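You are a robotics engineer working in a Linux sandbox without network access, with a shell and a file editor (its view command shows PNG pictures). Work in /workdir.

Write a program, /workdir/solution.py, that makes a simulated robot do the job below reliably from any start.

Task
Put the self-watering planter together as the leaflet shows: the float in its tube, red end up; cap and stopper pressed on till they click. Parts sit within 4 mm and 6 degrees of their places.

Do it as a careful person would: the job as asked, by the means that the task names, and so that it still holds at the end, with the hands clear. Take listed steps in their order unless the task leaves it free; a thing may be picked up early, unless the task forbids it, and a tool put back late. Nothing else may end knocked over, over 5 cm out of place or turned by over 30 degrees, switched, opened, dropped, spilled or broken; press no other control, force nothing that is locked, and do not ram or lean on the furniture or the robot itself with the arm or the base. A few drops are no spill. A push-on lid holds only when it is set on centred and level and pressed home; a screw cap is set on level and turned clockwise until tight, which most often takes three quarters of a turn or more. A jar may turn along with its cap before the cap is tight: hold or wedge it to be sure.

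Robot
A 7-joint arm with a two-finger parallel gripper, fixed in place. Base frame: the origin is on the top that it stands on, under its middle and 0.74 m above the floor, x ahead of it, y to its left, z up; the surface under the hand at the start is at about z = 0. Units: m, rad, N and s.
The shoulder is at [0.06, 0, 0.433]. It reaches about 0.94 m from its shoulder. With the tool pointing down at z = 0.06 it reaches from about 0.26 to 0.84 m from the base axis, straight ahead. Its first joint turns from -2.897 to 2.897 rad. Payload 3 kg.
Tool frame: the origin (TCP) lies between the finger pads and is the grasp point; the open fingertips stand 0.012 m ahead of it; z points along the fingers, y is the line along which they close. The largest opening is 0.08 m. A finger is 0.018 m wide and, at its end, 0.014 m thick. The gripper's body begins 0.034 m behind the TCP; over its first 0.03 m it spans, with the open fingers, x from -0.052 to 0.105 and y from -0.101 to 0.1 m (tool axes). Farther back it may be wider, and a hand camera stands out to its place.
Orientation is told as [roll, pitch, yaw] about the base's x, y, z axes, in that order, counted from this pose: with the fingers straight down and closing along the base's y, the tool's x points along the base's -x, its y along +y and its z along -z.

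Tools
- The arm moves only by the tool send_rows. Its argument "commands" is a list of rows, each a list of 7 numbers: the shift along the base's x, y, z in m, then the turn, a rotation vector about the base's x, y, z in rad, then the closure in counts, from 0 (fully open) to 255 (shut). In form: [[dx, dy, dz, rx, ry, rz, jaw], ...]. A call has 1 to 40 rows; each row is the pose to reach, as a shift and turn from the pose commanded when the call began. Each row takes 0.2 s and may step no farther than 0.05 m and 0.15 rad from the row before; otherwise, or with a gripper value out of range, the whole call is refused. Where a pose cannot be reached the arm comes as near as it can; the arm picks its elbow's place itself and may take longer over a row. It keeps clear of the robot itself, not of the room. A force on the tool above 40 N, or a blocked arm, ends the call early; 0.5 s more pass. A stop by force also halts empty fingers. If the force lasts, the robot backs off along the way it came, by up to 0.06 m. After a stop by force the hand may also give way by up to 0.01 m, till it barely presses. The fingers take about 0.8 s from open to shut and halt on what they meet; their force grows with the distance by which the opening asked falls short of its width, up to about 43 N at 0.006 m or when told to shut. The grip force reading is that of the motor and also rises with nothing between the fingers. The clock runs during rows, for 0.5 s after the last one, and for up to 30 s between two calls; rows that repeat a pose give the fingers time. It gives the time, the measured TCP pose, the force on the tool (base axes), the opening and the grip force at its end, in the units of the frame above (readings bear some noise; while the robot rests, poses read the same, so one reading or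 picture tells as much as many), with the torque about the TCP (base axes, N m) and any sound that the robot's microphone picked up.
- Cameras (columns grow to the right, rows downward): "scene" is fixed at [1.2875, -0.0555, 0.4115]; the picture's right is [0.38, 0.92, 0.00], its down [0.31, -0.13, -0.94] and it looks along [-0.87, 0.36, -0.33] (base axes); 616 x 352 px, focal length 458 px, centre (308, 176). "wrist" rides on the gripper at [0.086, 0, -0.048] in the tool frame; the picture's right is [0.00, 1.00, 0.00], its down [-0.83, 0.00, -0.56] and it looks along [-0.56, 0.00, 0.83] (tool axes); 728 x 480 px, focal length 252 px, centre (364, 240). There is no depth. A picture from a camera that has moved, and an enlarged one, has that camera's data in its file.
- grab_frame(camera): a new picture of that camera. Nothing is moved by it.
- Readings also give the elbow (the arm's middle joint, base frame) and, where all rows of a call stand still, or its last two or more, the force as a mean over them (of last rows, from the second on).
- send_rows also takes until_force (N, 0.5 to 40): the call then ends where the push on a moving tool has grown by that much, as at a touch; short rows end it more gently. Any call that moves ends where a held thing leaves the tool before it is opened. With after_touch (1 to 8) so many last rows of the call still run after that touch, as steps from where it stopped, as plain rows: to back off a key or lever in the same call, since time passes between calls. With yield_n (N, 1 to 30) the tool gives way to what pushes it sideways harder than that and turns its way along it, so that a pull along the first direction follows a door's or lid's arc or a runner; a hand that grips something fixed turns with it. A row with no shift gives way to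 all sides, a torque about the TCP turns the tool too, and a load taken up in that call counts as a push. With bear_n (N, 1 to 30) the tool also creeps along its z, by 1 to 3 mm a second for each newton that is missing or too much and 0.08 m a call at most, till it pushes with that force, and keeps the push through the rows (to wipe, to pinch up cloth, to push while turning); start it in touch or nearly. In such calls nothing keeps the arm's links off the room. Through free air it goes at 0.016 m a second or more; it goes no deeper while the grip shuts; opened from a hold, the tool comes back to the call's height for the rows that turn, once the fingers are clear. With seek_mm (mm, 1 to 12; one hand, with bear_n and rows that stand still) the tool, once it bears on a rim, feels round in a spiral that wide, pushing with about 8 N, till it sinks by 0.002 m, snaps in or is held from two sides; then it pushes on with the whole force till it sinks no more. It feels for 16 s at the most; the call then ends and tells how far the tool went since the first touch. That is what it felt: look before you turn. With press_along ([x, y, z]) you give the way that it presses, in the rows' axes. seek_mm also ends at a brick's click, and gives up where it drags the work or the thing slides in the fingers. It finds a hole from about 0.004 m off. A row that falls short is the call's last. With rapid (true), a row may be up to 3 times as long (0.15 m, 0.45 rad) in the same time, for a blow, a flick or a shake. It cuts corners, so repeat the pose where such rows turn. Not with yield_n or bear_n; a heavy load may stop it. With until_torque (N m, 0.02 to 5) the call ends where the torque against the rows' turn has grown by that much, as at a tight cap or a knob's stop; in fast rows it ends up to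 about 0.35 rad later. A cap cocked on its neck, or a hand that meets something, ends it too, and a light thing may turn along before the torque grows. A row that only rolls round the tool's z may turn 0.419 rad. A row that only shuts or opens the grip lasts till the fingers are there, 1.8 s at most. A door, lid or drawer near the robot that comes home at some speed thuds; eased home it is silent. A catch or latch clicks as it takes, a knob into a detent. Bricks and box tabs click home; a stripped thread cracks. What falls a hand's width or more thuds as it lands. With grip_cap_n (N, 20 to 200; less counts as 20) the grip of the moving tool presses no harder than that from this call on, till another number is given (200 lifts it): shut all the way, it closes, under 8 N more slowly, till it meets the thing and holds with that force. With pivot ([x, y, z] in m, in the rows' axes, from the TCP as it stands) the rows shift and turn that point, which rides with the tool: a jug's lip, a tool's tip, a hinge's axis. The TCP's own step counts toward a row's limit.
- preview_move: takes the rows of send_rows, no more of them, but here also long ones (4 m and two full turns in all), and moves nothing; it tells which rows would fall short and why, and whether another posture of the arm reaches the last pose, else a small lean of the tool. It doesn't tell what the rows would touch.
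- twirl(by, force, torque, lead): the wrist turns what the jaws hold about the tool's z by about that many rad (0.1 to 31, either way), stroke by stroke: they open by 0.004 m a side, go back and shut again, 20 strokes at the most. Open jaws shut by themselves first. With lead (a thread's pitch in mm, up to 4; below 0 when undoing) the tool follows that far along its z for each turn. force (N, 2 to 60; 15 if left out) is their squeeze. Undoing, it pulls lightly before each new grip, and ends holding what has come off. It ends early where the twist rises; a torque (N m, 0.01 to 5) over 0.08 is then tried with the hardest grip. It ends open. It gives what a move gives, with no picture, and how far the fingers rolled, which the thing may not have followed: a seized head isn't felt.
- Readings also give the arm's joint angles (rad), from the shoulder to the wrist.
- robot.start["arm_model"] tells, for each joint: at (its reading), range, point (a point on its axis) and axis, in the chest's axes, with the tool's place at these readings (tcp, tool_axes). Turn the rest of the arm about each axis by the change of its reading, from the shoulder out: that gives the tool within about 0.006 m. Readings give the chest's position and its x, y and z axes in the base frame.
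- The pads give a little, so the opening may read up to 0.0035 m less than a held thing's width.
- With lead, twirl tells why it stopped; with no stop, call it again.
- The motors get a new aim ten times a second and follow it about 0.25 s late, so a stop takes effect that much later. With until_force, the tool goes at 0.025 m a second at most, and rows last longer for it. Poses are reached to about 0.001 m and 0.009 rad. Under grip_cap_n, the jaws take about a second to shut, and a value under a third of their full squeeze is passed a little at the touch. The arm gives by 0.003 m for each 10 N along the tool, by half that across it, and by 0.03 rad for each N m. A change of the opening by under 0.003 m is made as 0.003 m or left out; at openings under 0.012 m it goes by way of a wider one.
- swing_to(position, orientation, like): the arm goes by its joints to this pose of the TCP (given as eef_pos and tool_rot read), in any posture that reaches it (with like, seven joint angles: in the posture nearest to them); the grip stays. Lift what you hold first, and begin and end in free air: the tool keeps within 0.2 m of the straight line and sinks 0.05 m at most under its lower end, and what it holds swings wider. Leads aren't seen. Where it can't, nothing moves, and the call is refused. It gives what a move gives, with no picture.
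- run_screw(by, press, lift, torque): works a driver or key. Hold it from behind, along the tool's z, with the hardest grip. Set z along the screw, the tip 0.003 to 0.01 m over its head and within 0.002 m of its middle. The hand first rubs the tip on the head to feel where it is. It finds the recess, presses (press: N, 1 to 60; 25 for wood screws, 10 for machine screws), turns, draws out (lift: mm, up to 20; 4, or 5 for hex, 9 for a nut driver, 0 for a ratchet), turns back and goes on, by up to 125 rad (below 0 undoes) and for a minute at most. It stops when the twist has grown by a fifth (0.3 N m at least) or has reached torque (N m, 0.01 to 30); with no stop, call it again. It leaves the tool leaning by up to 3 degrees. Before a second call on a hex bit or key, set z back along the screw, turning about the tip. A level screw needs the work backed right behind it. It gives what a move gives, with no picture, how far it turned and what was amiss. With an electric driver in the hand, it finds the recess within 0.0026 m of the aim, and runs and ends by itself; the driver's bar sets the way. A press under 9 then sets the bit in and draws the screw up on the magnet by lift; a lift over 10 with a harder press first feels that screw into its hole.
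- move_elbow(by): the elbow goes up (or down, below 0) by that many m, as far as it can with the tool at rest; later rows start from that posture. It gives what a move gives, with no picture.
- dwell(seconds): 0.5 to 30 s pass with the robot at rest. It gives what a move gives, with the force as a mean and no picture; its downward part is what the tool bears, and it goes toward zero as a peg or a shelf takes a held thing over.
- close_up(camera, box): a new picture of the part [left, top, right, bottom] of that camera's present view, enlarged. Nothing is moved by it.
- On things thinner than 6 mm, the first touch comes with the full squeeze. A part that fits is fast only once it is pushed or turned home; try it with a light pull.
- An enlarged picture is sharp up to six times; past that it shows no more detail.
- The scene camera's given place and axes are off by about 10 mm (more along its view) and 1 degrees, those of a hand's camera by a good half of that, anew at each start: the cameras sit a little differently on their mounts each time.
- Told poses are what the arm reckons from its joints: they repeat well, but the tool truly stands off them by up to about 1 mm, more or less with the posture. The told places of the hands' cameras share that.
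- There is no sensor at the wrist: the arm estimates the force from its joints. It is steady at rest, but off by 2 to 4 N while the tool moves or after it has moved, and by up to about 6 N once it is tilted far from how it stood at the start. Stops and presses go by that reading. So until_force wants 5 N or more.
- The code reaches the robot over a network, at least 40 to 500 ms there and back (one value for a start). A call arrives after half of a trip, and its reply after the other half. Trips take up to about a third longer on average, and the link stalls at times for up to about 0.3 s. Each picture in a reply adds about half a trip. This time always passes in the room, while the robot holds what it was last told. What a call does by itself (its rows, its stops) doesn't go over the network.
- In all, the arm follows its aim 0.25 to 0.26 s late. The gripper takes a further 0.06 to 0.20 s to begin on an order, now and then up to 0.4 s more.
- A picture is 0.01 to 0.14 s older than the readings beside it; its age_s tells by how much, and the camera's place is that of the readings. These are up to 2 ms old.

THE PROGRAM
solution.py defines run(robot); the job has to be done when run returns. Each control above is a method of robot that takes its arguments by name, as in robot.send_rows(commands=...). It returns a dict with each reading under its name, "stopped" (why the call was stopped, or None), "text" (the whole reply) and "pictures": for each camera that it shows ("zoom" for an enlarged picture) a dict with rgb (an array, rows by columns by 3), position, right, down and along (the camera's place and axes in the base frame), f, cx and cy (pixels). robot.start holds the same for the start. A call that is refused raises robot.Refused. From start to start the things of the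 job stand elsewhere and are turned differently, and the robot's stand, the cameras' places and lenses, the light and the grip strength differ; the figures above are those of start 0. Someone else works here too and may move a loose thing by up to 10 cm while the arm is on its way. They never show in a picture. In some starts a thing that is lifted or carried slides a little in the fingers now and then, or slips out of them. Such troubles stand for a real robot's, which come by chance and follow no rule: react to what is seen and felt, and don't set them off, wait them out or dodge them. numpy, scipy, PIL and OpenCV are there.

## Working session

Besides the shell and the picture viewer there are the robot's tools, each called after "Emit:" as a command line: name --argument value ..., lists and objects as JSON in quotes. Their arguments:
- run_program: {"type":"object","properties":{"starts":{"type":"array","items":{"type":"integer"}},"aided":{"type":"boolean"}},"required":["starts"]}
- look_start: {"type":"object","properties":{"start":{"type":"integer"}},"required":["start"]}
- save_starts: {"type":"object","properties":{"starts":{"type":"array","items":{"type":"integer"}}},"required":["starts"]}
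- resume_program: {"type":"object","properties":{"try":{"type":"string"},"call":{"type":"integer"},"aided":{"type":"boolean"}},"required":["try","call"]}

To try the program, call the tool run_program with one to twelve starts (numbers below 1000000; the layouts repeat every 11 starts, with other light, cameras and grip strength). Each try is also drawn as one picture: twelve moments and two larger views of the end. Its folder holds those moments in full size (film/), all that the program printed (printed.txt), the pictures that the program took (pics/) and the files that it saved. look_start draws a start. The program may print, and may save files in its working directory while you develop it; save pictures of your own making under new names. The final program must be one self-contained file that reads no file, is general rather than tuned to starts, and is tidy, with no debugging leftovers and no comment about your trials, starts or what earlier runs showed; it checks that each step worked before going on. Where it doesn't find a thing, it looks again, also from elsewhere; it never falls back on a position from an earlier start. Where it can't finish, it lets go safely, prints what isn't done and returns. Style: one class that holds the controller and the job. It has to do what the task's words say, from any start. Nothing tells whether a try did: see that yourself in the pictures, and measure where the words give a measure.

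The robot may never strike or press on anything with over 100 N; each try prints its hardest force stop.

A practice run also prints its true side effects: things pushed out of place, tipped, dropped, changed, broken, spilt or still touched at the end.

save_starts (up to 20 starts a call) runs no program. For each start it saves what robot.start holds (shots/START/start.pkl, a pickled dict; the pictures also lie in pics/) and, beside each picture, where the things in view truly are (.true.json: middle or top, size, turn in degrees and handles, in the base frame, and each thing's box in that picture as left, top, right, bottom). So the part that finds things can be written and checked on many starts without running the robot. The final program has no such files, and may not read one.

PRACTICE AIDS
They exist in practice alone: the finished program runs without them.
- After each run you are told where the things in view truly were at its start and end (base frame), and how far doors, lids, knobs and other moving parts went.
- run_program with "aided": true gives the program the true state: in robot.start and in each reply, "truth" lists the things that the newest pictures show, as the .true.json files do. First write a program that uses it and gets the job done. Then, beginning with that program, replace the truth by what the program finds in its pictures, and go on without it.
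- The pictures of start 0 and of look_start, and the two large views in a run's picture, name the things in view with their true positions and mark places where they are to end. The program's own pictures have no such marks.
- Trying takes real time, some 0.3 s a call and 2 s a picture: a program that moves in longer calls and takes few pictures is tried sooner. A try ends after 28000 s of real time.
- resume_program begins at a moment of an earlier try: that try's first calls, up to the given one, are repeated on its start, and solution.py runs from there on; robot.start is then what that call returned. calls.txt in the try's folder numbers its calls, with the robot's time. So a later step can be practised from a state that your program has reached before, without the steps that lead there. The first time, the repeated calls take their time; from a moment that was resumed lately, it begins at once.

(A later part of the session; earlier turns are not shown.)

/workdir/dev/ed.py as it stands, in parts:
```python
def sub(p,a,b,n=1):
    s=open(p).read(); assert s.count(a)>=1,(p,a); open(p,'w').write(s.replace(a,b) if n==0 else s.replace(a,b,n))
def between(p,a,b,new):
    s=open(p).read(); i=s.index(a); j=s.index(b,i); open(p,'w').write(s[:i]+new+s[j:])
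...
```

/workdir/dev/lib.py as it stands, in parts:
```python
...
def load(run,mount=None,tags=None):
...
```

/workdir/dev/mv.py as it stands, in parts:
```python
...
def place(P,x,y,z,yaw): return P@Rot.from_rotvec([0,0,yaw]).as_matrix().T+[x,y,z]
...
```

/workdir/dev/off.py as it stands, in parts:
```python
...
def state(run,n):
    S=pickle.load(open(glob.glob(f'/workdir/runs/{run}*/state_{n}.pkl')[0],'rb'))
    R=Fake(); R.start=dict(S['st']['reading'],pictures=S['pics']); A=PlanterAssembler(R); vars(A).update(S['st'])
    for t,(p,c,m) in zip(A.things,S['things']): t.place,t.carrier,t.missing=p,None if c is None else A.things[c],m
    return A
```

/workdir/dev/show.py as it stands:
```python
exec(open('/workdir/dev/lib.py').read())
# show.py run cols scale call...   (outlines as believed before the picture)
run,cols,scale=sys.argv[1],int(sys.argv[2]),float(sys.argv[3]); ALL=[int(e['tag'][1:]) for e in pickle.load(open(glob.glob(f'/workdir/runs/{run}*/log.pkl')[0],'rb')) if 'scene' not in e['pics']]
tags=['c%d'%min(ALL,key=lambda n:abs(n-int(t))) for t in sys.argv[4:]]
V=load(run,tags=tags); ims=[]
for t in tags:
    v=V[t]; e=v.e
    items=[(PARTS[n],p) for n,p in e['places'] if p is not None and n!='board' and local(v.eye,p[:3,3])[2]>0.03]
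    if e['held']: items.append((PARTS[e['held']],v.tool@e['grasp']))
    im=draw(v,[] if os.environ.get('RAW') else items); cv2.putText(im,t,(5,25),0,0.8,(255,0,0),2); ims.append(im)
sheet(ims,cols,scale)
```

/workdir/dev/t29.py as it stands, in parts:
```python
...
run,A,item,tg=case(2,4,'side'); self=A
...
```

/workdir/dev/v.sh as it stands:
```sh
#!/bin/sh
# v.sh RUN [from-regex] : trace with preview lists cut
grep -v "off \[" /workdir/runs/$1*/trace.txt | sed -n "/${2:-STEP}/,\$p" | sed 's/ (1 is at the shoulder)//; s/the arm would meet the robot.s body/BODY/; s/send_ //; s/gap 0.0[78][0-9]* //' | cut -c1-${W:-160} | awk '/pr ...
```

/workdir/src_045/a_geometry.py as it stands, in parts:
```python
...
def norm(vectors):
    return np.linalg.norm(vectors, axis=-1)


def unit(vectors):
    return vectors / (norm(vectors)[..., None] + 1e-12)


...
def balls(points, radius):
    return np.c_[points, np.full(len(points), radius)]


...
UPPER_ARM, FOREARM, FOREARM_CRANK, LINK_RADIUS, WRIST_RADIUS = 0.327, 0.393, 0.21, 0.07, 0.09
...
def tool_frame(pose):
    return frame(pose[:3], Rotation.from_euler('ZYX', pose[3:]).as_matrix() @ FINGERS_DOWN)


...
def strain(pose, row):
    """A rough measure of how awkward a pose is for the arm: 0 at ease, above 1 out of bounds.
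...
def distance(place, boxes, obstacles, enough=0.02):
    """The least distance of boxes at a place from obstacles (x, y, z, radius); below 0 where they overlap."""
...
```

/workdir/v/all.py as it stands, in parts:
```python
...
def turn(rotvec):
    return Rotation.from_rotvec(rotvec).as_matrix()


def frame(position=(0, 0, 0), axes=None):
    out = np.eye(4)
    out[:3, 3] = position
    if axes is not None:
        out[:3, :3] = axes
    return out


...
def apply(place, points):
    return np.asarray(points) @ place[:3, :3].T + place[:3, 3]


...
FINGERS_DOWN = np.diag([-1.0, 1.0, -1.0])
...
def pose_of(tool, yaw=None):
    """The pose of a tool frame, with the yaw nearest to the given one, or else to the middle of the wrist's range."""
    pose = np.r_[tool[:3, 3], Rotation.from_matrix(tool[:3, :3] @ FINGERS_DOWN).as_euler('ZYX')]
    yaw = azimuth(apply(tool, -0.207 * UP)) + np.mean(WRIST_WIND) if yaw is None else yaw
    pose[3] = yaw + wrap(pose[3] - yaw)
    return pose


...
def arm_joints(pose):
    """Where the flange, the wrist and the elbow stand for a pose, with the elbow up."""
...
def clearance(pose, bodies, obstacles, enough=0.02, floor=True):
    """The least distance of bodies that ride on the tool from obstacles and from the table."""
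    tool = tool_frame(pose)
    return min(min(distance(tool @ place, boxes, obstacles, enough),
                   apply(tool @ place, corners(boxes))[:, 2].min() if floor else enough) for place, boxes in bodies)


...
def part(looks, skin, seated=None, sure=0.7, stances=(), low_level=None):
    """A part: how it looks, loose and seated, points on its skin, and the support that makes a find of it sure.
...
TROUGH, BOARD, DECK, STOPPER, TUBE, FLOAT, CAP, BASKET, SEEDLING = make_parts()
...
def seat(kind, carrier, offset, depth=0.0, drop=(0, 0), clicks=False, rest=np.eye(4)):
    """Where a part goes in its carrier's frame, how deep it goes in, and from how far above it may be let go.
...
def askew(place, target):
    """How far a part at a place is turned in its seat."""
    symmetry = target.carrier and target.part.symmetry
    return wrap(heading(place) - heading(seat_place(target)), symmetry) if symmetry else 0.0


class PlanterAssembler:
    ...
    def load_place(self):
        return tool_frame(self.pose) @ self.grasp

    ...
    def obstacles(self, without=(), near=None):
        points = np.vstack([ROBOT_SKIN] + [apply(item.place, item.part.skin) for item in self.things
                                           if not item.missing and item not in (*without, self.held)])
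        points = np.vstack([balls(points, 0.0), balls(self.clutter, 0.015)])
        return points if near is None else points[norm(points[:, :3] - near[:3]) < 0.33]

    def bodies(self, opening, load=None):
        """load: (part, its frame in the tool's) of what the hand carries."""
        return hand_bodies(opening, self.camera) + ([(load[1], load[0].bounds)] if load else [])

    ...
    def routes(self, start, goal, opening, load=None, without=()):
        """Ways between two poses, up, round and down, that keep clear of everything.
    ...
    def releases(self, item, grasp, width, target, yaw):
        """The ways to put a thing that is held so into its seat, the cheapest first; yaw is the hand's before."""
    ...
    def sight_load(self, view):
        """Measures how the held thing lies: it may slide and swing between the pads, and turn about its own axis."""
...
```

```bash
cd /workdir; W=200 dev/v.sh 045_start208 | awk '/inspect #263/{p=1} p' | cut -c1-200 | head -90
```

```text
inspect #263 0.1s (True, 'seedling@[0.485 0.257 0.079] err[ 0.6 -0.2  0.4] dyaw1.6 tilt0.0/0', array([-0.9,  0.9, -0.1]))
STEP #263 seedling
plan #264 3.7s ('seedling', (array([0.837, 0.313, 0.065, 3.137, 0.8  , 0.   ]), np.float64(0.055), array([-0.717,  0.003,  0.697]), np.float64(4.11)))
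   #265 t707 [0.484 0.257 0.157] [-2.44  0.   -0.  ] gap 0.0554 F [-0.3, -0.1, -0.6] q [ 0.1  0.4  0.4  2.4 -0.4  0.4 -3. ]    
   #266 t712 [0.798 0.313 0.104] [3.14 0.8  0.  ] gap 0.0554 F [0.5, -1.5, 1.4] q [ 0.8  1.3 -0.6  1.4 -0.2 -0.1 -2.1]    
refresh #267 0.2s (True, 'seedling@[0.839 0.314 0.056] err[ 0.9 -1.4  0.2] dyaw-0.1 tilt0.0/0')
   #268 t714 [0.797 0.314 0.103] [-3.14  0.8   0.  ] gap 0.0554 F [1.6, -1.0, 1.3] q [ 0.8  1.3 -0.6  1.4 -0.2 -0.1 -2.1]    
   #269 t716 [0.821 0.318 0.1  ] [ 3.13  0.82 -0.02] gap 0.0554 F [2.0, -2.4, 0.0] q [ 0.8  1.3 -0.6  1.2 -0.2 -0.  -2.1] 7  row 10: the arm was blocked (forearm on something outside) 
   #270 t719 [0.833 0.317 0.095] [ 3.13  0.82 -0.02] gap 0.0554 F [2.7, -1.7, 1.3] q [ 0.7  1.4 -0.6  1.2 -0.2 -0.  -2.1] 7  row 7: the arm was blocked (forearm on something outside) 
   #271 t722 [0.837 0.314 0.065] [-3.14  0.81  0.  ] gap 0.0554 F [1.1, -1.3, 0.9] q [ 0.7  1.5 -0.5  1.  -0.2  0.  -2.1] 7   
between_fingers #272 0.1s (np.True_, 'seedling@[0.839 0.314 0.056] err[-0.1 -1.4  0.2] dyaw-10.1 tilt0.0/0')
   #273 t724 [0.837 0.314 0.066] [-3.14  0.81  0.  ] gap 0.0343 F [0.9, -1.4, 1.2] q [ 0.7  1.5 -0.5  1.  -0.2  0.  -2.1]    
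   #274 t726 [0.836 0.314 0.105] [3.14 0.8  0.  ] gap 0.0343 F [0.5, -1.3, 0.2] q [ 0.7  1.3 -0.5  1.2 -0.2  0.  -2.2]    
pick #274 4.5s (True, 'seedling', '')
low_way #274 0.5s [[0.84, 0.21, 0.1, 3.14], [0.62, 0.19, 0.1, 3.1]]
   #276 t738 [0.372 0.265 0.201] [ 3.06  0.8  -0.01] gap 0.0343 F [1.6, -1.5, 0.7] q [ 0.6  0.1  0.2  2.7 -1.9  0.7 -0.4]    
   #277 t740 [0.371 0.265 0.156] [ 3.06  0.8  -0.  ] gap 0.0343 F [1.5, -2.2, 0.7] q [ 0.6  0.3  0.2  2.7 -2.   0.7 -0.3]    
sight_load #278 0.1s ('seedling@[0.373 0.263 0.147] err[ 0.1 -1.3  0.1] dyaw0.6 tilt0.4/1', np.float64(0.84))
sight_planter #278 0.1s (np.True_, 'deck@[0.429 0.262 0.07 ] err[ 1.7 -2.   0.3] dyaw0.4 tilt0.0/0')
insert #278 8.9s (False, 'seedling')
insert #278 8.9s (False, 'seedling')
insert #278 9.3s (False, 'seedling')
   #279 t770 [0.371 0.265 0.089] [ 3.06  0.8  -0.  ] gap 0.0343 F [1.5, -2.1, 2.4] q [ 0.6  0.5  0.2  2.6 -2.1  0.8 -0.2] 6  row 15: touch 
   #280 t771 [0.371 0.265 0.089] [ 3.06  0.8  -0.  ] gap 0.0554 F [1.2, -1.6, 1.6] q [ 0.6  0.5  0.2  2.6 -2.1  0.8 -0.2]    
   #281 t773 [0.371 0.265 0.154] [ 3.06  0.8  -0.  ] gap 0.0554 F [1.4, -1.7, -0.3] q [ 0.6  0.3  0.2  2.7 -2.   0.7 -0.3]    
   #283 t778 [0.468 0.    0.26 ] [2.36 0.8  0.01] gap 0.0554 F [0.4, -2.1, 0.9] q [ 0.2 -0.1 -0.1  2.8 -1.7  0.6 -0.7]    
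   #284 t781 swing [0.48  0.    0.333] [-0.  0. -0.] gap 0.0554 F [-1.5, 0.2, -0.2] q [ 0.  -0.2 -0.   2.6 -0.   0.8  0. ]    
   #286 t785 [0.49  0.262 0.243] [0.01 0.4  0.  ] gap 0.0554 F [-1.4, 0.1, -1.0] q [0.3 0.3 0.2 2.1 0.1 1.1 0.4]    
find_planter #287 1.2s (True, 'trough@[0.428 0.26  0.035] err[ 0.1 -3.4 -0. ] dyaw0.7 tilt0.0/0')
   #288 t788 [0.49  0.262 0.243] [0.01 0.4  0.  ] F [-1.4, 0.3, -1.0] q [0.3 0.3 0.2 2.1 0.1 1.1 0.4]    
   #290 t791 [0.437 0.264 0.223] [-0.   0.4  0. ] F [-1.8, 0.1, -0.4] q [0.3 0.3 0.3 2.3 0.2 0.9 0.4]    
   #293 t796 [0.374 0.267 0.237] [ 0.52 -0.   -0.01] F [-0.6, 0.2, -0.9] q [ 0.4 -0.   0.3  2.7 -0.   0.5  0.2]    
   #296 t803 [0.372 0.266 0.236] [ 2.62 -0.    0.  ] F [-0.9, 0.3, -0.5] q [ 0.4 -0.   0.3  2.7  0.   0.5 -1.9]    
locate 3 1 0.55 [0.373 0.265 0.081] 0
find #297 5.7s (True, 'seedling@[0.373 0.265 0.081] err[ 0.3 -1.3  2. ] dyaw0.8 tilt0.4/0')
plan #298 4.7s ('seedling', (array([ 0.372,  0.264,  0.092,  3.554,  0.653, -0.005]), np.float64(0.055), array([-0.555, -0.248,  0.794]), np.float64(7.0)))
   #299 t817 [0.372 0.266 0.236] [ 2.62 -0.    0.  ] gap 0.055 F [-1.0, 0.3, -0.5] q [ 0.4 -0.   0.3  2.7  0.   0.5 -1.9]    
   #300 t822 [0.341 0.25  0.135] [-2.74  0.66 -0.01] gap 0.055 F [0.9, -0.4, 0.1] q [ 0.8  0.3 -0.1  2.7 -2.7  0.5 -0.1]    
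refresh #301 0.2s (True, 'seedling@[0.373 0.265 0.081] err[ 0.4 -0.9  2. ] dyaw0.7 tilt0.4/0')
   #302 t824 [0.341 0.251 0.135] [-2.73  0.65 -0.  ] gap 0.055 F [-0.3, -1.2, -0.2] q [ 0.8  0.3 -0.1  2.7 -2.7  0.5 -0.1]    
   #303 t828 [0.371 0.264 0.092] [-2.73  0.65 -0.  ] gap 0.055 F [0.7, -1.4, 0.1] q [ 0.8  0.5 -0.   2.5 -2.8  0.5 -0.1] 7   
between_fingers #304 0.1s (np.True_, 'seedling@[0.373 0.265 0.081] err[ 0.4 -0.9  2. ] dyaw0.7 tilt0.4/0')
   #305 t831 [0.371 0.264 0.092] [-2.73  0.65 -0.  ] gap 0.0335 F [0.5, -1.5, 0.4] q [ 0.8  0.5 -0.   2.5 -2.8  0.5 -0.1]    
   #306 t832 [0.372 0.264 0.131] [-2.73  0.65 -0.  ] gap 0.0335 F [-0.4, 0.0, -0.2] q [ 0.8  0.3 -0.1  2.6 -2.7  0.4 -0.1]    
pick #306 15.0s (True, 'seedling', '')
low_way #306 0.1s []
   #308 t838 [0.37  0.266 0.158] [3.06 0.66 0.  ] gap 0.0335 F [1.3, -0.5, 0.1] q [ 0.9  0.3 -0.1  2.6 -1.9  0.5 -0.4]    
sight_load #309 0.1s ('seedling@[0.374 0.265 0.145] err[ 0.9 -1.4  0. ] dyaw0.8 tilt0.9/1', np.float64(0.72))
sight_planter #309 0.1s (np.True_, 'deck@[0.429 0.262 0.07 ] err[ 1.7 -1.1  0.3] dyaw-0.4 tilt0.0/0')
   #310 t841 [0.37  0.268 0.139] [3.06 0.65 0.  ] gap 0.0335 F [-0.8, -2.0, 1.5] q [ 0.9  0.3 -0.2  2.6 -2.   0.5 -0.3] 15   
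   #311 t846 [0.369 0.269 0.092] [ 3.06  0.64 -0.  ] gap 0.0335 F [-0.3, -1.2, 2.1] q [ 0.9  0.5 -0.1  2.5 -2.1  0.5 -0.2] 6  row 22: touch 
lower #311 0.0s (True, 'seedling', array([-0.3,  0.6, -0.1]), 0, array([3.06, 0.65, 0.  ]))
   #312 t847 [0.369 0.269 0.092] [ 3.06  0.64 -0.  ] gap 0.0546 F [0.1, -1.1, 1.3] q [ 0.9  0.5 -0.1  2.5 -2.1  0.5 -0.2]    
   #313 t850 [0.33  0.271 0.143] [ 3.06  0.64 -0.  ] gap 0.0546 F [0.0, -1.0, 0.0] q [ 1.   0.3 -0.1  2.7 -1.9  0.5 -0.3]    
insert #313 2.1s (True, 'seedling')
inspect #314 0.1s (True, 'seedling@[0.372 0.268 0.079] err[ 1.  -0.3  0.4] dyaw0.3 tilt0.0/0', array([-1.5,  1.4, -0.1]))
   #316 t854 [0.442 0.001 0.26 ] [ 2.27  0.65 -0.01] gap 0.0546 F [-0.7, -0.9, 1.6] q [ 0.6 -0.2 -0.5  2.8 -1.5  0.6 -0.9]    
   #317 t857 swing [ 0.48  -0.     0.333] [-0.01 -0.    0.  ] gap 0.0546 F [-2.3, -0.5, -1.7] q [ 0.  -0.2 -0.   2.6 -0.   0.8  0. ]    
   #319 t862 [0.491 0.261 0.282] [0.01 0.41 0.  ] gap 0.0546 F [-2.3, 0.5, -0.8] q [0.3 0.3 0.2 2.1 0.1 1.2 0.4]    
```

```bash
cd /workdir; ls runs/045_start208 | tr '\n' ' '; cd dev; cat > t66.py <<'E'
exec(open('/workdir/dev/lib.py').read())
L=pickle.load(open('/workdir/runs/045_start208/log.pkl','rb'))
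for e in L:
    n=int(e['tag'][1:])
    if n>=240: print(e['tag'],[(np.round(t['centre'],3).tolist(),round(t['yaw'],1)) for t in e['truth'] if t['name']=='seedling plug'])
E
python3 t66.py; python3 show.py 045_start208 2 0.9 263 267 278 287
```

```text
calls.txt film film.png log.pkl pics printed.txt solution.py state_103.pkl state_121.pkl state_138.pkl state_156.pkl state_263.pkl state_31.pkl state_48.pkl state_69.pkl state_86.pkl trace.txt c240 [([0.528, 0.088, 0.047], -173.0), ([0.838, 0.315, 0.056], 0.0)]
c243 [([0.528, 0.088, 0.047], -173.0), ([0.838, 0.315, 0.056], 0.0)]
c249 [([0.486, 0.254, 0.145], -50.0), ([0.838, 0.315, 0.056], 0.0)]
c254 [([0.484, 0.257, 0.079], -50.0), ([0.838, 0.315, 0.056], 0.0)]
c263 [([0.484, 0.257, 0.079], -5.0), ([0.838, 0.315, 0.056], 0.0)]
c267 [([0.484, 0.257, 0.079], -5.0), ([0.838, 0.315, 0.056], 0.0)]
c272 [([0.48, 0.26, 0.079], 22.0), ([0.839, 0.315, 0.056], 10.0)]
c278 [([0.48, 0.26, 0.079], 22.0), ([0.373, 0.264, 0.147], 5.0)]
c287 [([0.481, 0.26, 0.079], 23.0), ([0.373, 0.266, 0.079], 23.0)]
c291 [([0.481, 0.26, 0.079], 23.0), ([0.373, 0.266, 0.079], 23.0)]
c294 [([0.481, 0.26, 0.079], 23.0), ([0.373, 0.266, 0.079], 23.0)]
c297 [([0.481, 0.26, 0.079], 23.0), ([0.373, 0.266, 0.079], 23.0)]
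c301 [([0.481, 0.26, 0.079], 23.0), ([0.373, 0.266, 0.079], 23.0)]
c304 [([0.481, 0.26, 0.079], 23.0), ([0.373, 0.266, 0.079], 23.0)]
c309 [([0.481, 0.26, 0.079], 23.0), ([0.373, 0.266, 0.145], -5.0)]
c314 [([0.481, 0.26, 0.079], 23.0), ([0.371, 0.268, 0.079], -5.0)]
```

View /workdir/v/a.png

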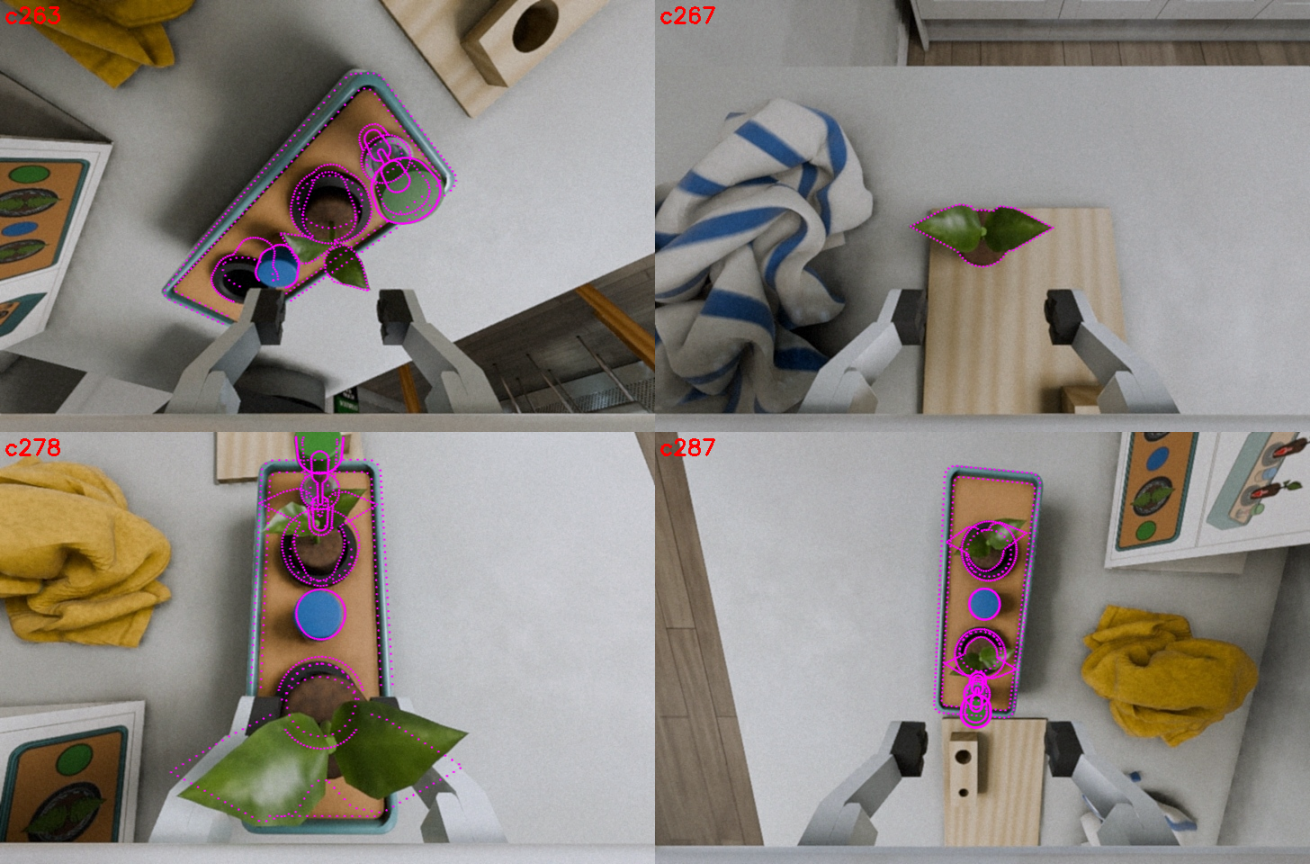

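```bash
cd /workdir; sed -n 158,347p src/d_job.py
```

```text
    def in_reach(self, poses):
        try:
            return not self.robot.preview_move(commands=self.rows_to(poses)).get('would fall short')
        except self.robot.Refused:
            return False

    def load_place(self):
        return tool_frame(self.pose) @ self.grasp

    # ------------------------------------------------------------ planning

    def strain(self, pose):
        """As strain, but out of bounds too where the wrist would touch something, or the arm has met something."""
        wrist = balls([arm_joints(pose)[1]], WRIST_RADIUS)
        barred = norm(self.clutter - wrist[:, :3]).min(initial=wrist[0, 2]) < WRIST_RADIUS
        if wrist[0, 2] < 0.14 + WRIST_RADIUS:
            barred |= any(distance(item.place, item.part.bounds, wrist, 0.06) < 0 for item in self.things
                          if not item.missing and item is not self.held)
        return strain(pose, self.row) + 2 * (barred or among(pose, self.bumps))

    def obstacles(self, without=(), near=None):
        points = np.vstack([ROBOT_SKIN] + [apply(item.place, item.part.skin) for item in self.things
                                           if not item.missing and item not in (*without, self.held)])
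        points = np.vstack([balls(points, 0.0), balls(self.clutter, 0.015)])
        return points if near is None else points[norm(points[:, :3] - near[:3]) < 0.33]

    def bodies(self, opening, load=None):
        """load: (part, its frame in the tool's) of what the hand carries."""
        return hand_bodies(opening, self.camera) + ([(load[1], load[0].bounds)] if load else [])

    def ground(self, point):
        """The level of what lies under a point."""
        tops = [(self.board, 0.009)] + [(self.deck, 0.063)] * bool(self.deck.carrier)
        return max([0.0] + [level for item, level in tops if not item.missing
                            and (abs(local(item.place, point[:3])) < item.part.bounds[0, 1])[:2].all()])

    def routes(self, start, goal, opening, load=None, without=()):
        """Ways between two poses, up, round and down, that keep clear of everything.

        The empty hand may pass the robot itself about as closely as it stands at the start.
        """
        obstacles, hand, loaded = self.obstacles(without), self.bodies(opening), self.bodies(opening, load)
        if not load:
            obstacles[:len(ROBOT_SKIN), 3] = clearance(start, hand, obstacles[:len(ROBOT_SKIN)], floor=False) - 0.02
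        least, bound = max(goal[2], self.lowest), max(1, self.strain(start) + 0.1)
        base = max(start[2], least)
        above = np.arange(base, max(base, 0.4) + 0.01, 0.015 if load else 0.03)
        below = np.arange(least, base - 0.03, 0.03)
        ceiling = next((z for z in np.arange(start[2], 0.5, 0.02)
                        if self.strain(np.r_[start[:2], z + 0.02, start[3:]]) >= bound), np.inf)
        for heights, detour in itertools.product((above, below), DETOURS):
            for height in heights:
                ends = [np.r_[pose[:2], height, pose[3:]] for pose in (start, goal)]
                middle = detour(*ends)
                ends[0][2] = min(height, ceiling)
                level = [ends[0], *middle, ends[1]]
                legs = (([ends[0], *level], loaded, 0.012),
                        ([start, ends[0]], loaded if height < base else hand, -0.001),
                        ([ends[1], goal], loaded, -0.001))
                if all(self.strain(pose) < bound and clearance(pose, bodies, obstacles) > room
                       for leg, bodies, room in legs for pose in spread(leg, 0.02, 0.15)):
                    yield [*level, goal]
                    break

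    def route_to(self, goal, then=(), first=()):
        """A way to a pose, by those in first, after which the arm can also follow the poses in then; or None."""
        start, load = [self.pose, *first][-1], self.held and (self.held.part, self.grasp)
        routes = ([*first, *route] for route in self.routes(start, goal, self.reading['finger_gap'], load))
        return next((route for route in routes if self.in_reach([*route, *then])), None)

    def low_way(self, goal):
        """Poses that take the load toward a goal at its present level, so that it would not fall far."""
        obstacles, bodies, ways = self.obstacles(), self.bodies(self.width, (self.held.part, self.grasp)), [[self.pose]]

        def free(pose):
            return self.strain(pose) < 0.8 and clearance(pose, bodies, obstacles) > 0.012

        for aside, angles in itertools.product((0, 0.05, 0.1, 0.15), (goal[3:], self.pose[3:])):
            ways.append([self.pose])
            for corner in (self.pose, np.r_[goal[:2], self.pose[2], angles]):
                leg = [ways[-1][-1], shifted(corner, -aside * self.row[:3, 1])]
                ways[-1].append([leg[0], *itertools.takewhile(free, spread(leg, 0.02, 0.15))][-1])
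        return min(ways, key=lambda way: norm((way[-1] - goal) * [1, 1, 0, 0.04, 0.04, 0.04]))[1:]

    def approaches(self, pose, bodies, obstacles, floor=True):
        """(clearance, direction) of the better of two ways to leave a pose: straight up, or back along the fingers."""
        least = clearance(pose, bodies, obstacles, 0.012, floor)
        if least < 0.001:
            return least, UP
        ways = []
        for way in (UP, -tool_frame(pose)[:3, 2]):
            ways.append((min(least, *(clearance(shifted(pose, way * back), bodies, obstacles, 0.012)
                                      for back in (0.012, 0.026, 0.04, 0.055, 0.07))), way))
            if ways[-1][0] > least - 0.001:
                break
        return max(ways, key=lambda entry: entry[0])

    def holds(self, item):
        """The ways to take a thing, each with a cost."""
        kind, found = item.part, []
        obstacles, others = (self.obstacles(without, item.place[:3, 3]) for without in ([], [item]))
        for hold in grips(kind, item.place, self.ground(apply(item.place, kind.middle))):
            effort = self.strain(hold.pose)
            for spare in (0.018, 0.009) if effort < 1 else ():
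                opening = min(hold.span + spare, 0.08)
                room, way = self.approaches(hold.pose, self.bodies(opening), obstacles)
                if room > 0.001:
                    room = clearance(hold.pose, self.bodies(opening), others, 0.012)
                    cost = (hold.cost + 3 * effort ** 2 + 30 * (0.018 - spare) + 0.012 / (room + 0.001)
                            + 0.1 * abs(hold.pose[3] - self.pose[3]))
                    found.append(SimpleNamespace(**{**vars(hold), 'cost': cost}, opening=opening, way=way, release=None,
                                                 hover=shifted(hold.pose, 0.055 * way)))
                    if room > 0.008:
                        break
        return found

    def releases(self, item, grasp, width, target, yaw):
        """The ways to put a thing that is held so into its seat, the cheapest first; yaw is the hand's before."""
        kind, found = item.part, []
        obstacles = self.obstacles([item], seat_place(target)[:3, 3])
        drops = np.linspace(*target.drop, min(int(np.ptp(target.drop) / 0.003), 6) + 1)
        for spin in np.arange(48) * np.pi / 24 if kind is not DECK or not target.carrier else [0]:
            place = seat_place(target, spin)
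            home = pose_of(place @ np.linalg.inv(grasp))
            if abs(home[4:]).max() > 1.2 or self.strain(home) > 1:
                continue
            if not target.carrier and distance(place, kind.bounds, obstacles) < 0.012:
                continue
            for drop, spare in itertools.product(drops, (0.018, 0.007) if kind is SEEDLING else (0.007,)):
                pose, bodies = shifted(home, drop * UP), self.bodies(width + spare)
                room = clearance(pose, bodies, obstacles, 0.012)
                if room > 0.0015:
                    own = [balls(apply(tool_frame(at) @ grasp, kind.skin), -0.001) for at in (pose, home)]
                    free, way = self.approaches(pose, bodies, np.vstack([obstacles, *own]))
                    if free > 0.001:
                        cost = (3 * self.strain(pose) ** 2 + 0.012 / (room + 0.001) + 100 * (drop - drops[0])
                                + 0.25 * abs(pose[3] - yaw) + 5 * (abs(askew(place, target)) > 0.1))
                        found.append(SimpleNamespace(pose=pose, way=way, spin=spin, drop=drop, opening=width + spare,
                                                     hover=shifted(home, (target.depth + 0.025) * UP), cost=cost))
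                        break
        return sorted(found, key=lambda release: release.cost)

    def way_out(self, item, hold):
        """Poses that lift a grasped thing, out from under the robot's plate if need be; or None."""
        pose = hold.pose
        if item.part is not DECK:
            return [shifted(pose, 0.04 * UP)]
        if norm(self.trough.place[:2, 3] - pose[:2]) < 0.1:
            return [shifted(pose, 0.05 * UP)]
        obstacles, loaded = self.obstacles([item], pose), self.bodies(hold.width, (item.part, hold.grasp))

        def judge(cell, path):
            step = pose + np.r_[cell * [0.01, 0.01, 0.014, 0.08], 0, 0]
            room = clearance(step, loaded, obstacles, 0.012) if cell[2] > 0 and self.strain(step) < 1 else 0
            return (-step[2] - 4 * room, step) if room > (0.004 if path else 0.001) else None

        return next((path for path in best_first([(0, 0, 1, 0)], judge, 900) if path[-1][2] > pose[2] + 0.09), None)

    def plan(self, item, target, holds):
        """The cheapest hold with which the arm can take a thing to its seat, with the way there; or None."""
        holds, known, tries = [copy.copy(hold) for hold in holds], {}, 0
        while holds and tries < 30:
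            hold = min(holds, key=lambda option: option.cost)
            if hold.release is None:
                key = tuple(hold.grasp[:3].round(3).flat)
                if key not in known:
                    known[key] = self.releases(item, hold.grasp, hold.width, target, hold.pose[3])
                if known[key]:
                    hold.release = known[key][0]
                    hold.cost += hold.release.cost - LEAST_RELEASE_COST
                    continue
            else:
                tries, hold.target = tries + 1, target
                if self.complete(item, hold):
                    return hold
                for other in holds:
                    other.cost += 1.5 * (norm((other.pose - hold.pose)[3:5] * [1, 2]) < 0.3)
            holds = [other for other in holds if other is not hold]
        return None

    def complete(self, item, hold):
        """Finds the ways to a hold and from there to its release; False where the arm can't follow any."""
        hold.lift = self.way_out(item, hold)
        if hold.lift:
            onward = self.routes(hold.lift[-1], hold.release.hover, hold.width, (item.part, hold.grasp), [item])
            for hold.route, carry in zip(self.routes(self.pose, hold.hover, hold.opening), itertools.cycle(onward)):
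                if self.in_reach([*hold.route, hold.pose, *hold.lift, *carry, hold.release.pose]):
                    return True
        return False
```

```bash
cd /workdir; grep -n "WRIST_RADIUS\|^SHOULDER\|^UPPER\|^FORE" src/a_geometry.py; awk '/^def arm_joints/{p=1} p{print; n++} n>62{exit}' src/a_geometry.py; grep -c "blocked" runs/0[34]*/trace.txt | grep -v ":0"; grep -h "blocked" runs/0[34]*/trace.txt | cut -c1-230 | head -30
```

```text
139:SHOULDER = np.array([0.06, 0.0, 0.433])
140:UPPER_ARM, FOREARM, FOREARM_CRANK, LINK_RADIUS, WRIST_RADIUS = 0.327, 0.393, 0.21, 0.07, 0.09
def arm_joints(pose):
    """Where the flange, the wrist and the elbow stand for a pose, with the elbow up."""
    tool = tool_frame(pose)
    flange = apply(tool, -0.207 * UP)
    outward = (flange - SHOULDER) * [1, 1, 0]
    across = outward - (outward @ tool[:3, 2]) * tool[:3, 2]
    wrist = flange - 0.088 * across / norm(across)
    span = norm(wrist - SHOULDER)
    bend = np.arccos(np.clip((span ** 2 + UPPER_ARM ** 2 - FOREARM ** 2) / (2 * span * UPPER_ARM), -1, 1))
    rise = np.arcsin((wrist - SHOULDER)[2] / span) + bend
    return flange, wrist, SHOULDER + UPPER_ARM * (np.cos(rise) * outward / norm(outward) + np.sin(rise) * UP)


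def wrist_bend(pose):
    """The sine of the angle by which the hand is bent inward from the forearm; near 0 the wrist rolls over."""
    _, wrist, elbow = arm_joints(pose)
    side = np.cross(UP, unit((wrist - SHOULDER) * [1, 1, 0]))
    return tool_frame(pose)[:3, 2] @ np.cross(side, turn(FOREARM_CRANK * side) @ unit(wrist - elbow))


def behind_pole(elbow, hand):
    """Whether the arm passes the pole on its far side."""
    x, y, _ = (np.array([SHOULDER, elbow, hand]) - POLE[0]).T
    return wrap(np.diff(np.arctan2(y, x))).sum() < -2


def round_back(pose):
    """Poses that lead from beside the pole round the robot's back."""
    raised = np.r_[pose[:2], max(pose[2], 0.295), pose[3:]]
    inner = np.r_[SHOULDER[:2] + 0.42 * unit(pose[:2] - SHOULDER[:2]), raised[2:]]
    return [raised, *(swung(inner, bearing) for bearing in np.linspace(2.5, 3.9, 5))]


def strain(pose, row):
    """A rough measure of how awkward a pose is for the arm: 0 at ease, above 1 out of bounds.

    row is the frame of the line of work, with y away from the robot: the wall behind it may carry shelves.
    """
    flange, wrist, elbow = arm_joints(pose)
    stretch, wind = norm(wrist - SHOULDER), pose[3] - azimuth(flange)
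    past_pole = abs(azimuth(wrist) - 0.1 * np.sign(azimuth(wrist)))
    links = local(row, np.vstack([flange, np.linspace(wrist, elbow, 5)])) + LINK_RADIUS
    shelved = np.maximum(np.minimum(links[:, 1] - SHELF_FRONT, links[:, 2] - SHELF_LEVEL), links[:, 1] - WALL).max()
    return max(0, (stretch - 0.66) / 0.054, (0.27 - stretch) / 0.06, (past_pole - 1.75) / 0.35, 1 + shelved / 0.02,
               (WRIST_WIND[0] + 0.5 - wind) / 0.55, (wind - WRIST_WIND[1] + 0.5) / 0.55)


def finger_boxes(gap):
    """Both fingers, from the tips back, and last the palm."""
    half = gap / 2
    sections = [(0.009, 0.0, 0.015, -0.0095, 0.012), (0.0105, 0.002, 0.020, -0.021, -0.0095),
                (0.0105, 0.005, 0.026, -0.034, -0.021)]
    fingers = [box((-x, x), sorted((side * (half + inner), side * (half + outer))), (back, front))
               for x, inner, outer, back, front in sections for side in (-1, 1)]
    return np.array([*fingers, box((-0.021, 0.021), (-0.102, 0.102), (-0.05, -0.034))])


def hand_bodies(gap, camera):
    """The hand as (frame, boxes) in the tool's frame."""
    housing = [box((-0.026, 0.026), (-0.102, 0.102), (-0.07, -0.05)),
               box((-0.032, 0.032), (-0.102, 0.102), (-0.105, -0.07)),
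               box((-0.053, -0.02), (-0.017, 0.017), (-0.085, -0.043)),
               box((-0.045, 0.045), (-0.088, 0.045), (-0.15, -0.105)),
runs/034_start28/trace.txt:1
runs/045_start208/trace.txt:2
   #236 t508 send_ [0.631 0.21  0.105] [ 3.09  0.79 -0.01] gap 0.0346 F [0.5, -1.4, 0.2] q [ 0.9  0.9 -0.4  2.2  0.4 -0.6 -2.8]   row 13: the arm was blocked (forearm on something outside) 
   #269 t716 send_ [0.821 0.318 0.1  ] [ 3.13  0.82 -0.02] gap 0.0554 F [2.0, -2.4, 0.0] q [ 0.8  1.3 -0.6  1.2 -0.2 -0.  -2.1] 7  row 10: the arm was blocked (forearm on something outside) 
   #270 t719 send_ [0.833 0.317 0.095] [ 3.13  0.82 -0.02] gap 0.0554 F [2.7, -1.7, 1.3] q [ 0.7  1.4 -0.6  1.2 -0.2 -0.  -2.1] 7  row 7: the arm was blocked (forearm on something outside) 
```

```bash
cd /workdir/dev; cat > t67.py <<'E'
exec(open('/workdir/dev/lib.py').read())
s=pickle.load(open('/workdir/shots/0/start.pkl','rb')); m=s['arm_model']
print({k:v for k,v in m.items() if k!='joints'})
J=m['joints']
def fk(q):
    T=frame(np.array([0,0,0.4327])); out=[]
    for j,a in zip(J,q):
        p,ax=np.array(j['point']),np.array(j['axis'])
        out.append((apply(T,p),T[:3,:3]@ax))
        T=T@frame(p,turn(ax*(a-j['at'])))@frame(-p)
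    return out,apply(T,np.array(m['tcp']))
for q,pose in (([0.8,1.3,-0.6,1.2,-0.2,-0.,-2.1],[0.821,0.318,0.1,3.13,0.82,-0.02]),([0.7,1.5,-0.5,1.0,-0.2,0,-2.1],[0.837,0.314,0.065,3.14,0.81,0]),([0.9,0.9,-0.4,2.2,0.4,-0.6,-2.8],[0.631,0.21,0.105,3.09,0.79,0]),([0.054, -0.054, -0.016, 2.646, -0.002, 0.55, 0.044],[0.4839, 0.0168, 0.2615,0,0,0])):
    o,t=fk(q); print('tcp',t,'elbow',o[3][0],'ax5',o[4][1],'wrist',o[5][0],'ax6',o[5][1],'model',arm_joints(np.array(pose))[1:])
E
python3 t67.py; grep -n "q \[" ../runs/034_start28/trace.txt | grep -B2 -A3 blocked | cut -c1-150; grep -E "trough@|cap@" ../runs/034_start28/trace.txt | tail -3 | cut -c1-160;  grep -E "cap@" ../runs/045_start208/trace.txt | tail -1 | cut -c1-160
```

```text
{'at': [0.0548, -0.05341, -0.01536, 2.64574, -0.00105, 0.55013, 0.04294], 'range': [[-2.86234, 2.86234], [-1.72788, 1.72788], [-2.86234, 2.86234], [0.10472, 3.03687], [-2.86234, 2.86234], [-0.57596, 3.12414], [-3.64774, 2.07694]], 'point': [[0.06, 0.0, 0.0], [0.06, 0.0, 0.0], [0.0432, -0.0009, 0.3156], [0.1255, 0.0023, 0.32], [0.3961, 0.0133, 0.0355], [0.3961, 0.0133, 0.0355], [0.4839, 0.0168, -0.0715]], 'axis': [[0.0, 0.0, 1.0], [-0.0548, 0.9985, 0.0], [-0.0533, -0.0029, 0.9986], [-0.0395, 0.9992, 0.0008], [0.5216, 0.0213, -0.8529], [-0.0404, 0.9992, 0.0002], [-0.0009, 0.0002, -1.0]], 'slides': [False, False, False, False, False, False, False], 'tcp': [0.4839, 0.0169, -0.1715], 'tool_axes': [[-1.0, 0.0025, 0.0009], [0.0025, 1.0, 0.0002], [-0.0009, 0.0002, -1.0]]}
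404:   #233 t498 send_ [0.733 0.311 0.064] [-3.14  0.79  0.  ] gap 0.035 F [-0.4, 0.7, 1.7] q [ 1.   1.3 -0.6  1.6  0.1 -0.2 -2.3]    
406:   #234 t499 send_ [0.734 0.31  0.105] [ 3.14  0.8  -0.01] gap 0.035 F [-0.5, -0.3, 0.0] q [ 1.   1.2 -0.6  1.7  0.  -0.2 -2.3]    
410:   #236 t508 send_ [0.631 0.21  0.105] [ 3.09  0.79 -0.01] gap 0.0346 F [0.5, -1.4, 0.2] q [ 0.9  0.9 -0.4  2.2  0.4 -0.6 -2.8]   row 13: the arm 
411:   #237 t509 send_ [0.686 0.21  0.105] [ 3.12  0.8  -0.  ] gap 0.0346 F [-1.9, -2.5, -1.6] q [ 0.8  1.  -0.4  2.   0.3 -0.5 -2.7]    
420:   #245 t522 send_ [0.247 0.31  0.2  ] [ 2.95  0.46 -0.  ] gap 0.0346 F [0.9, -0.9, -1.2] q [ 1.2  0.  -0.1  2.8 -1.2  0.5 -0.8]    
422:   #246 t524 send_ [0.247 0.31  0.155] [2.96 0.8  0.  ] gap 0.0346 F [-0.7, -0.6, 1.1] q [ 1.4  0.2 -0.1  2.7 -1.5  0.8 -0.3]    
between_fingers #111 0.1s (np.True_, 'cap@[0.668 0.23  0.016] err[-1.  -0.2  0. ] tilt0.0/0')
sight_load #116 0.0s ('cap@[0.41  0.277 0.147] err[-0.6 -0.6  0.9] tilt0.6/0', np.float64(1.0))
inspect #121 0.1s (True, 'cap@[0.411 0.278 0.112] err[-1.6 -0.1  0.6] tilt0.0/0', array([-0.2, -0.4,  0. ]))
inspect #121 0.1s (True, 'cap@[0.536 0.254 0.111] err[-0.1  0.9 -0.2] tilt0.0/0', array([ 0.1, -0.1,  0. ]))Traceback (most recent call last):
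  File "/workdir/dev/t67.py", line 4, in <module>
    J=m['joints']
      ~^^^^^^^^^^
KeyError: 'joints'
```

```bash
cd /workdir/dev; sed -i "s/^print({k.*//; s/^J=m\['joints'\]/J=[dict(point=p,axis=a,at=t) for p,a,t in zip(m['point'],m['axis'],m['at'])]/" t67.py; python3 t67.py
```

```text
tcp [0.833 0.353 0.152] elbow [0.318 0.199 0.452] ax5 [ 0.764  0.031 -0.644] wrist [0.647 0.271 0.248] ax6 [-0.561  0.525 -0.64 ] model (array([0.622, 0.263, 0.189]), array([0.35, 0.15, 0.45]))
tcp [0.818 0.352 0.051] elbow [0.331 0.176 0.383] ax5 [ 0.712  0.072 -0.698] wrist [0.641 0.263 0.158] ax6 [-0.618  0.537 -0.575] model (array([0.638, 0.262, 0.156]), array([0.351, 0.146, 0.398]))
tcp [0.637 0.215 0.133] elbow [0.268 0.211 0.57 ] ax5 [ 0.248 -0.194 -0.949] wrist [0.428 0.187 0.212] ax6 [-0.221  0.942 -0.251] model (array([0.434, 0.164, 0.202]), array([0.321, 0.134, 0.578]))
tcp [0.484 0.016 0.261] elbow [0.125 0.002 0.753] ax5 [ 0.522  0.021 -0.853] wrist [0.396 0.013 0.468] ax6 [-0.04   0.999 -0.   ] model (array([0.396, 0.013, 0.469]), array([0.125, 0.003, 0.753]))
```

```bash
cd /workdir/dev; cat off.py; cat > t68.py <<'E'
from off import *
run='045_start208'
A=state(run,263)
V=load(run,tags=['c278']); v=V['c278']; e=v.e
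it=[t for t in A.things if t.part is SEEDLING and not t.carrier][0]
A.held=it; A.grasp=e['grasp']; A.width=0.036; A.pose=pose_of(v.tool,3.06); A.reading={'finger_gap':0.0343}
print(A.pose); A.sight_load(v); print(pose_of(A.load_place()@frame(axes=FINGERS_DOWN)), A.load_place())
b=min([t for t in A.things if t.part is BASKET],key=lambda t:t.place[0,3])
target=seat(SEEDLING,b,(0,0,0.004),0.042,(0,0.0045))
R=A.releases(it,A.grasp,A.width,target,A.pose[3])
for r in R[:8]: print(r.pose,r.cost,r.hover, len(list(A.routes(A.pose,r.hover,0.0343,(SEEDLING,A.grasp)))))
print(clearance(A.pose,A.bodies(0.0343,(SEEDLING,A.grasp)),A.obstacles()))
E
python3 t68.py
```

```text
import sys; sys.path.insert(0,'/workdir/dev')
from lib import *
class Fake:
    class Refused(Exception): pass
    def preview_move(s,**k): return {}
def state(run,n):
    S=pickle.load(open(glob.glob(f'/workdir/runs/{run}*/state_{n}.pkl')[0],'rb'))
    R=Fake(); R.start=dict(S['st']['reading'],pictures=S['pics']); A=PlanterAssembler(R); vars(A).update(S['st'])
    for t,(p,c,m) in zip(A.things,S['things']): t.place,t.carrier,t.missing=p,None if c is None else A.things[c],m
    return A
[ 0.371  0.265  0.156  3.056  0.801 -0.005]
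[0.373 0.263 0.1   0.093 0.004 0.005] [[ 0.996 -0.093  0.004  0.373]
 [ 0.093  0.996 -0.005  0.263]
 [-0.004  0.005  1.     0.1  ]
 [ 0.     0.     0.     1.   ]]
0.02
```

```bash
cd /workdir; grep -n "^def balls" -A22 src/a_geometry.py; grep -n "^def clearance" -A16 src/a_geometry.py; grep -n "arm_joints" src/*.py
```

```text
103:def balls(points, radius):
104-    return np.c_[points, np.full(len(points), radius)]
105-
106-
107-def round_skin(*profile, step=0.005):
108-    """Points on the surface that a profile of (radius, z) sweeps."""
109-    rings = []
110-    for a, b in itertools.pairwise(np.array(profile, float)):
111-        for radius, z in np.linspace(a, b, int(norm(b - a) / step) + 2):
112-            rings.append(ring(radius, z, count=int(2 * np.pi * radius / step) + 1))
113-    return np.vstack(rings)
114-
115-
116-def best_first(starts, judge, budget):
117-    """Paths over a lattice, each as the states of its cells, in the order of the rank of their ends.
118-
119-    judge(cell, path so far) gives (rank, state), or None where the cell is barred.
120-    """
121-    queue, seen, cells, path = [], set(), starts, []
122-    while len(seen) < budget:
123-        for cell in set(cells) - seen:
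124-            seen.add(cell)
125-            verdict = judge(np.array(cell), path)
253:def clearance(pose, bodies, obstacles, enough=0.02, floor=True):
254-    """The least distance of bodies that ride on the tool from obstacles and from the table."""
255-    tool = tool_frame(pose)
256-    return min(min(distance(tool @ place, boxes, obstacles, enough),
257-                   apply(tool @ place, corners(boxes))[:, 2].min() if floor else enough) for place, boxes in bodies)
258-
259-
260-def spread(poses, step, angle):
261-    """The poses along straight legs through the given ones, the first left out."""
262-    out = []
263-    for a, b in itertools.pairwise(poses):
264-        count = np.ceil(max(norm(b[:3] - a[:3]) / step, abs(b[3:] - a[3:]).sum() / angle, 1))
265-        out.extend(np.linspace(a, b, int(count) + 1)[1:])
266-    return out
267-
268-
269-def sweep(start, goal):
src/a_geometry.py:174:def arm_joints(pose):
src/a_geometry.py:189:    _, wrist, elbow = arm_joints(pose)
src/a_geometry.py:212:    flange, wrist, elbow = arm_joints(pose)
src/d_job.py:171:        wrist = balls([arm_joints(pose)[1]], WRIST_RADIUS)
src/d_job.py:359:                    or clearance(pose, bodies, others[:0]) < 0.001 or robot_skin.query(arm_joints(pose)[1])[0] < 0.074
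```

```bash
cd /workdir; sed -n 243,252p src/a_geometry.py; cat > /tmp/e.py <<'E'
exec(open('dev/ed.py').read())
sub(A,'''def wrist_bend(pose):''','''def wrist_balls(pose):
    """The wrist, and the housing of its joint that stands out to one side."""
    flange, wrist, _ = arm_joints(pose)
    side = np.cross(unit(flange - wrist), tool_frame(pose)[:3, 2])
    return np.array([[*wrist, WRIST_RADIUS], [*(wrist + 0.085 * side), LINK_RADIUS]])


def wrist_bend(pose):''')
between(D,"        wrist = balls([arm_joints(pose)[1]], WRIST_RADIUS)","        return strain(pose, self.row)","""        wrist = wrist_balls(pose)
        barred = any(norm(self.clutter - ball[:3]).min(initial=ball[2]) < ball[3] for ball in wrist)
        if (wrist[:, 2] - wrist[:, 3]).min() < 0.15:
            barred |= any(distance(item.place, item.part.bounds, wrist, 0.06) < 0 for item in self.things
                          if not item.missing and item is not self.held)
""")
sub(D,"""        \"\"\"The ways to put a thing that is held so into its seat, the cheapest first; yaw is the hand's before.\"\"\"
""","""        \"\"\"The ways to put a thing that is held so into its seat, the cheapest first; yaw is the hand's before.

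        Only with a thing that is in the hand already may the fingers graze it as they leave.
        \"\"\"
""")
sub(D,"""            for drop, spare in itertools.product(drops, (0.018, 0.007) if kind is SEEDLING else (0.007,)):
""","""            for graze, drop, spare in itertools.product((0.001, 0.006) if item is self.held else (0.001,), drops,
                                                        (0.018, 0.007) if kind is SEEDLING else (0.007,)):
""")
sub(D,"kind.skin), -0.001) for at in (pose, home)]","kind.skin), -graze) for at in (pose, home)]")
sub(D,"""                                + 0.25 * abs(pose[3] - yaw) + 5 * (abs(askew(place, target)) > 0.1))""","""                                + 0.25 * abs(pose[3] - yaw) + 5 * (abs(askew(place, target)) > 0.1) + 2 * (graze > 0.001))""")
E
cat dev/ed.py; python3 /tmp/e.py; cd dev; python3 t68.py
```

```text
def distance(place, boxes, obstacles, enough=0.02):
    """The least distance of boxes at a place from obstacles (x, y, z, radius); below 0 where they overlap."""
    points, ends = local(place, obstacles[:, :3]), corners(boxes)
    near = ((points > ends.min(0) - 2 * enough) & (points < ends.max(0) + 2 * enough)).all(1)
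    beyond = abs(points[near, None] - boxes[:, 0]) - boxes[:, 1]
    apart = norm(np.maximum(beyond, 0)) + np.minimum(beyond.max(-1), 0)
    return (apart - obstacles[near, 3:]).min(initial=enough)


def sub(p,a,b,n=1):
    s=open(p).read(); assert s.count(a)>=1,(p,a); open(p,'w').write(s.replace(a,b) if n==0 else s.replace(a,b,n))
def between(p,a,b,new):
    s=open(p).read(); i=s.index(a); j=s.index(b,i); open(p,'w').write(s[:i]+new+s[j:])
A,B,C,D=('/workdir/src/a_geometry.py','/workdir/src/b_parts.py','/workdir/src/c_vision.py','/workdir/src/d_job.py'); T='/workdir/dev/trace.py'
[ 0.371  0.265  0.156  3.056  0.801 -0.005]
[0.373 0.263 0.1   0.093 0.004 0.005] [[ 0.996 -0.093  0.004  0.373]
 [ 0.093  0.996 -0.005  0.263]
 [-0.004  0.005  1.     0.1  ]
 [ 0.     0.     0.     1.   ]]
[0.371 0.267 0.093 2.889 0.806 0.002] 5.106927836236428 [0.371 0.267 0.155 2.889 0.806 0.002] 4
[0.37  0.266 0.093 3.412 0.806 0.002] 10.064475032300692 [0.37  0.266 0.155 3.412 0.806 0.002] 4
[0.371 0.266 0.093 3.15  0.806 0.002] 10.070966421593997 [0.371 0.266 0.155 3.15  0.806 0.002] 4
[0.371 0.267 0.093 3.02  0.806 0.002] 10.129791056393257 [0.371 0.267 0.155 3.02  0.806 0.002] 4
[0.37  0.266 0.093 3.281 0.806 0.002] 10.137280044480136 [0.37  0.266 0.155 3.281 0.806 0.002] 4
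[0.371 0.267 0.093 2.758 0.806 0.002] 10.138496177889303 [0.371 0.267 0.155 2.758 0.806 0.002] 4
[0.372 0.267 0.093 2.627 0.806 0.002] 10.15347099455527 [0.372 0.267 0.155 2.627 0.806 0.002] 4
[0.37  0.265 0.093 3.543 0.806 0.002] 10.217059507842041 [0.37  0.265 0.155 3.543 0.806 0.002] 4
0.02
```

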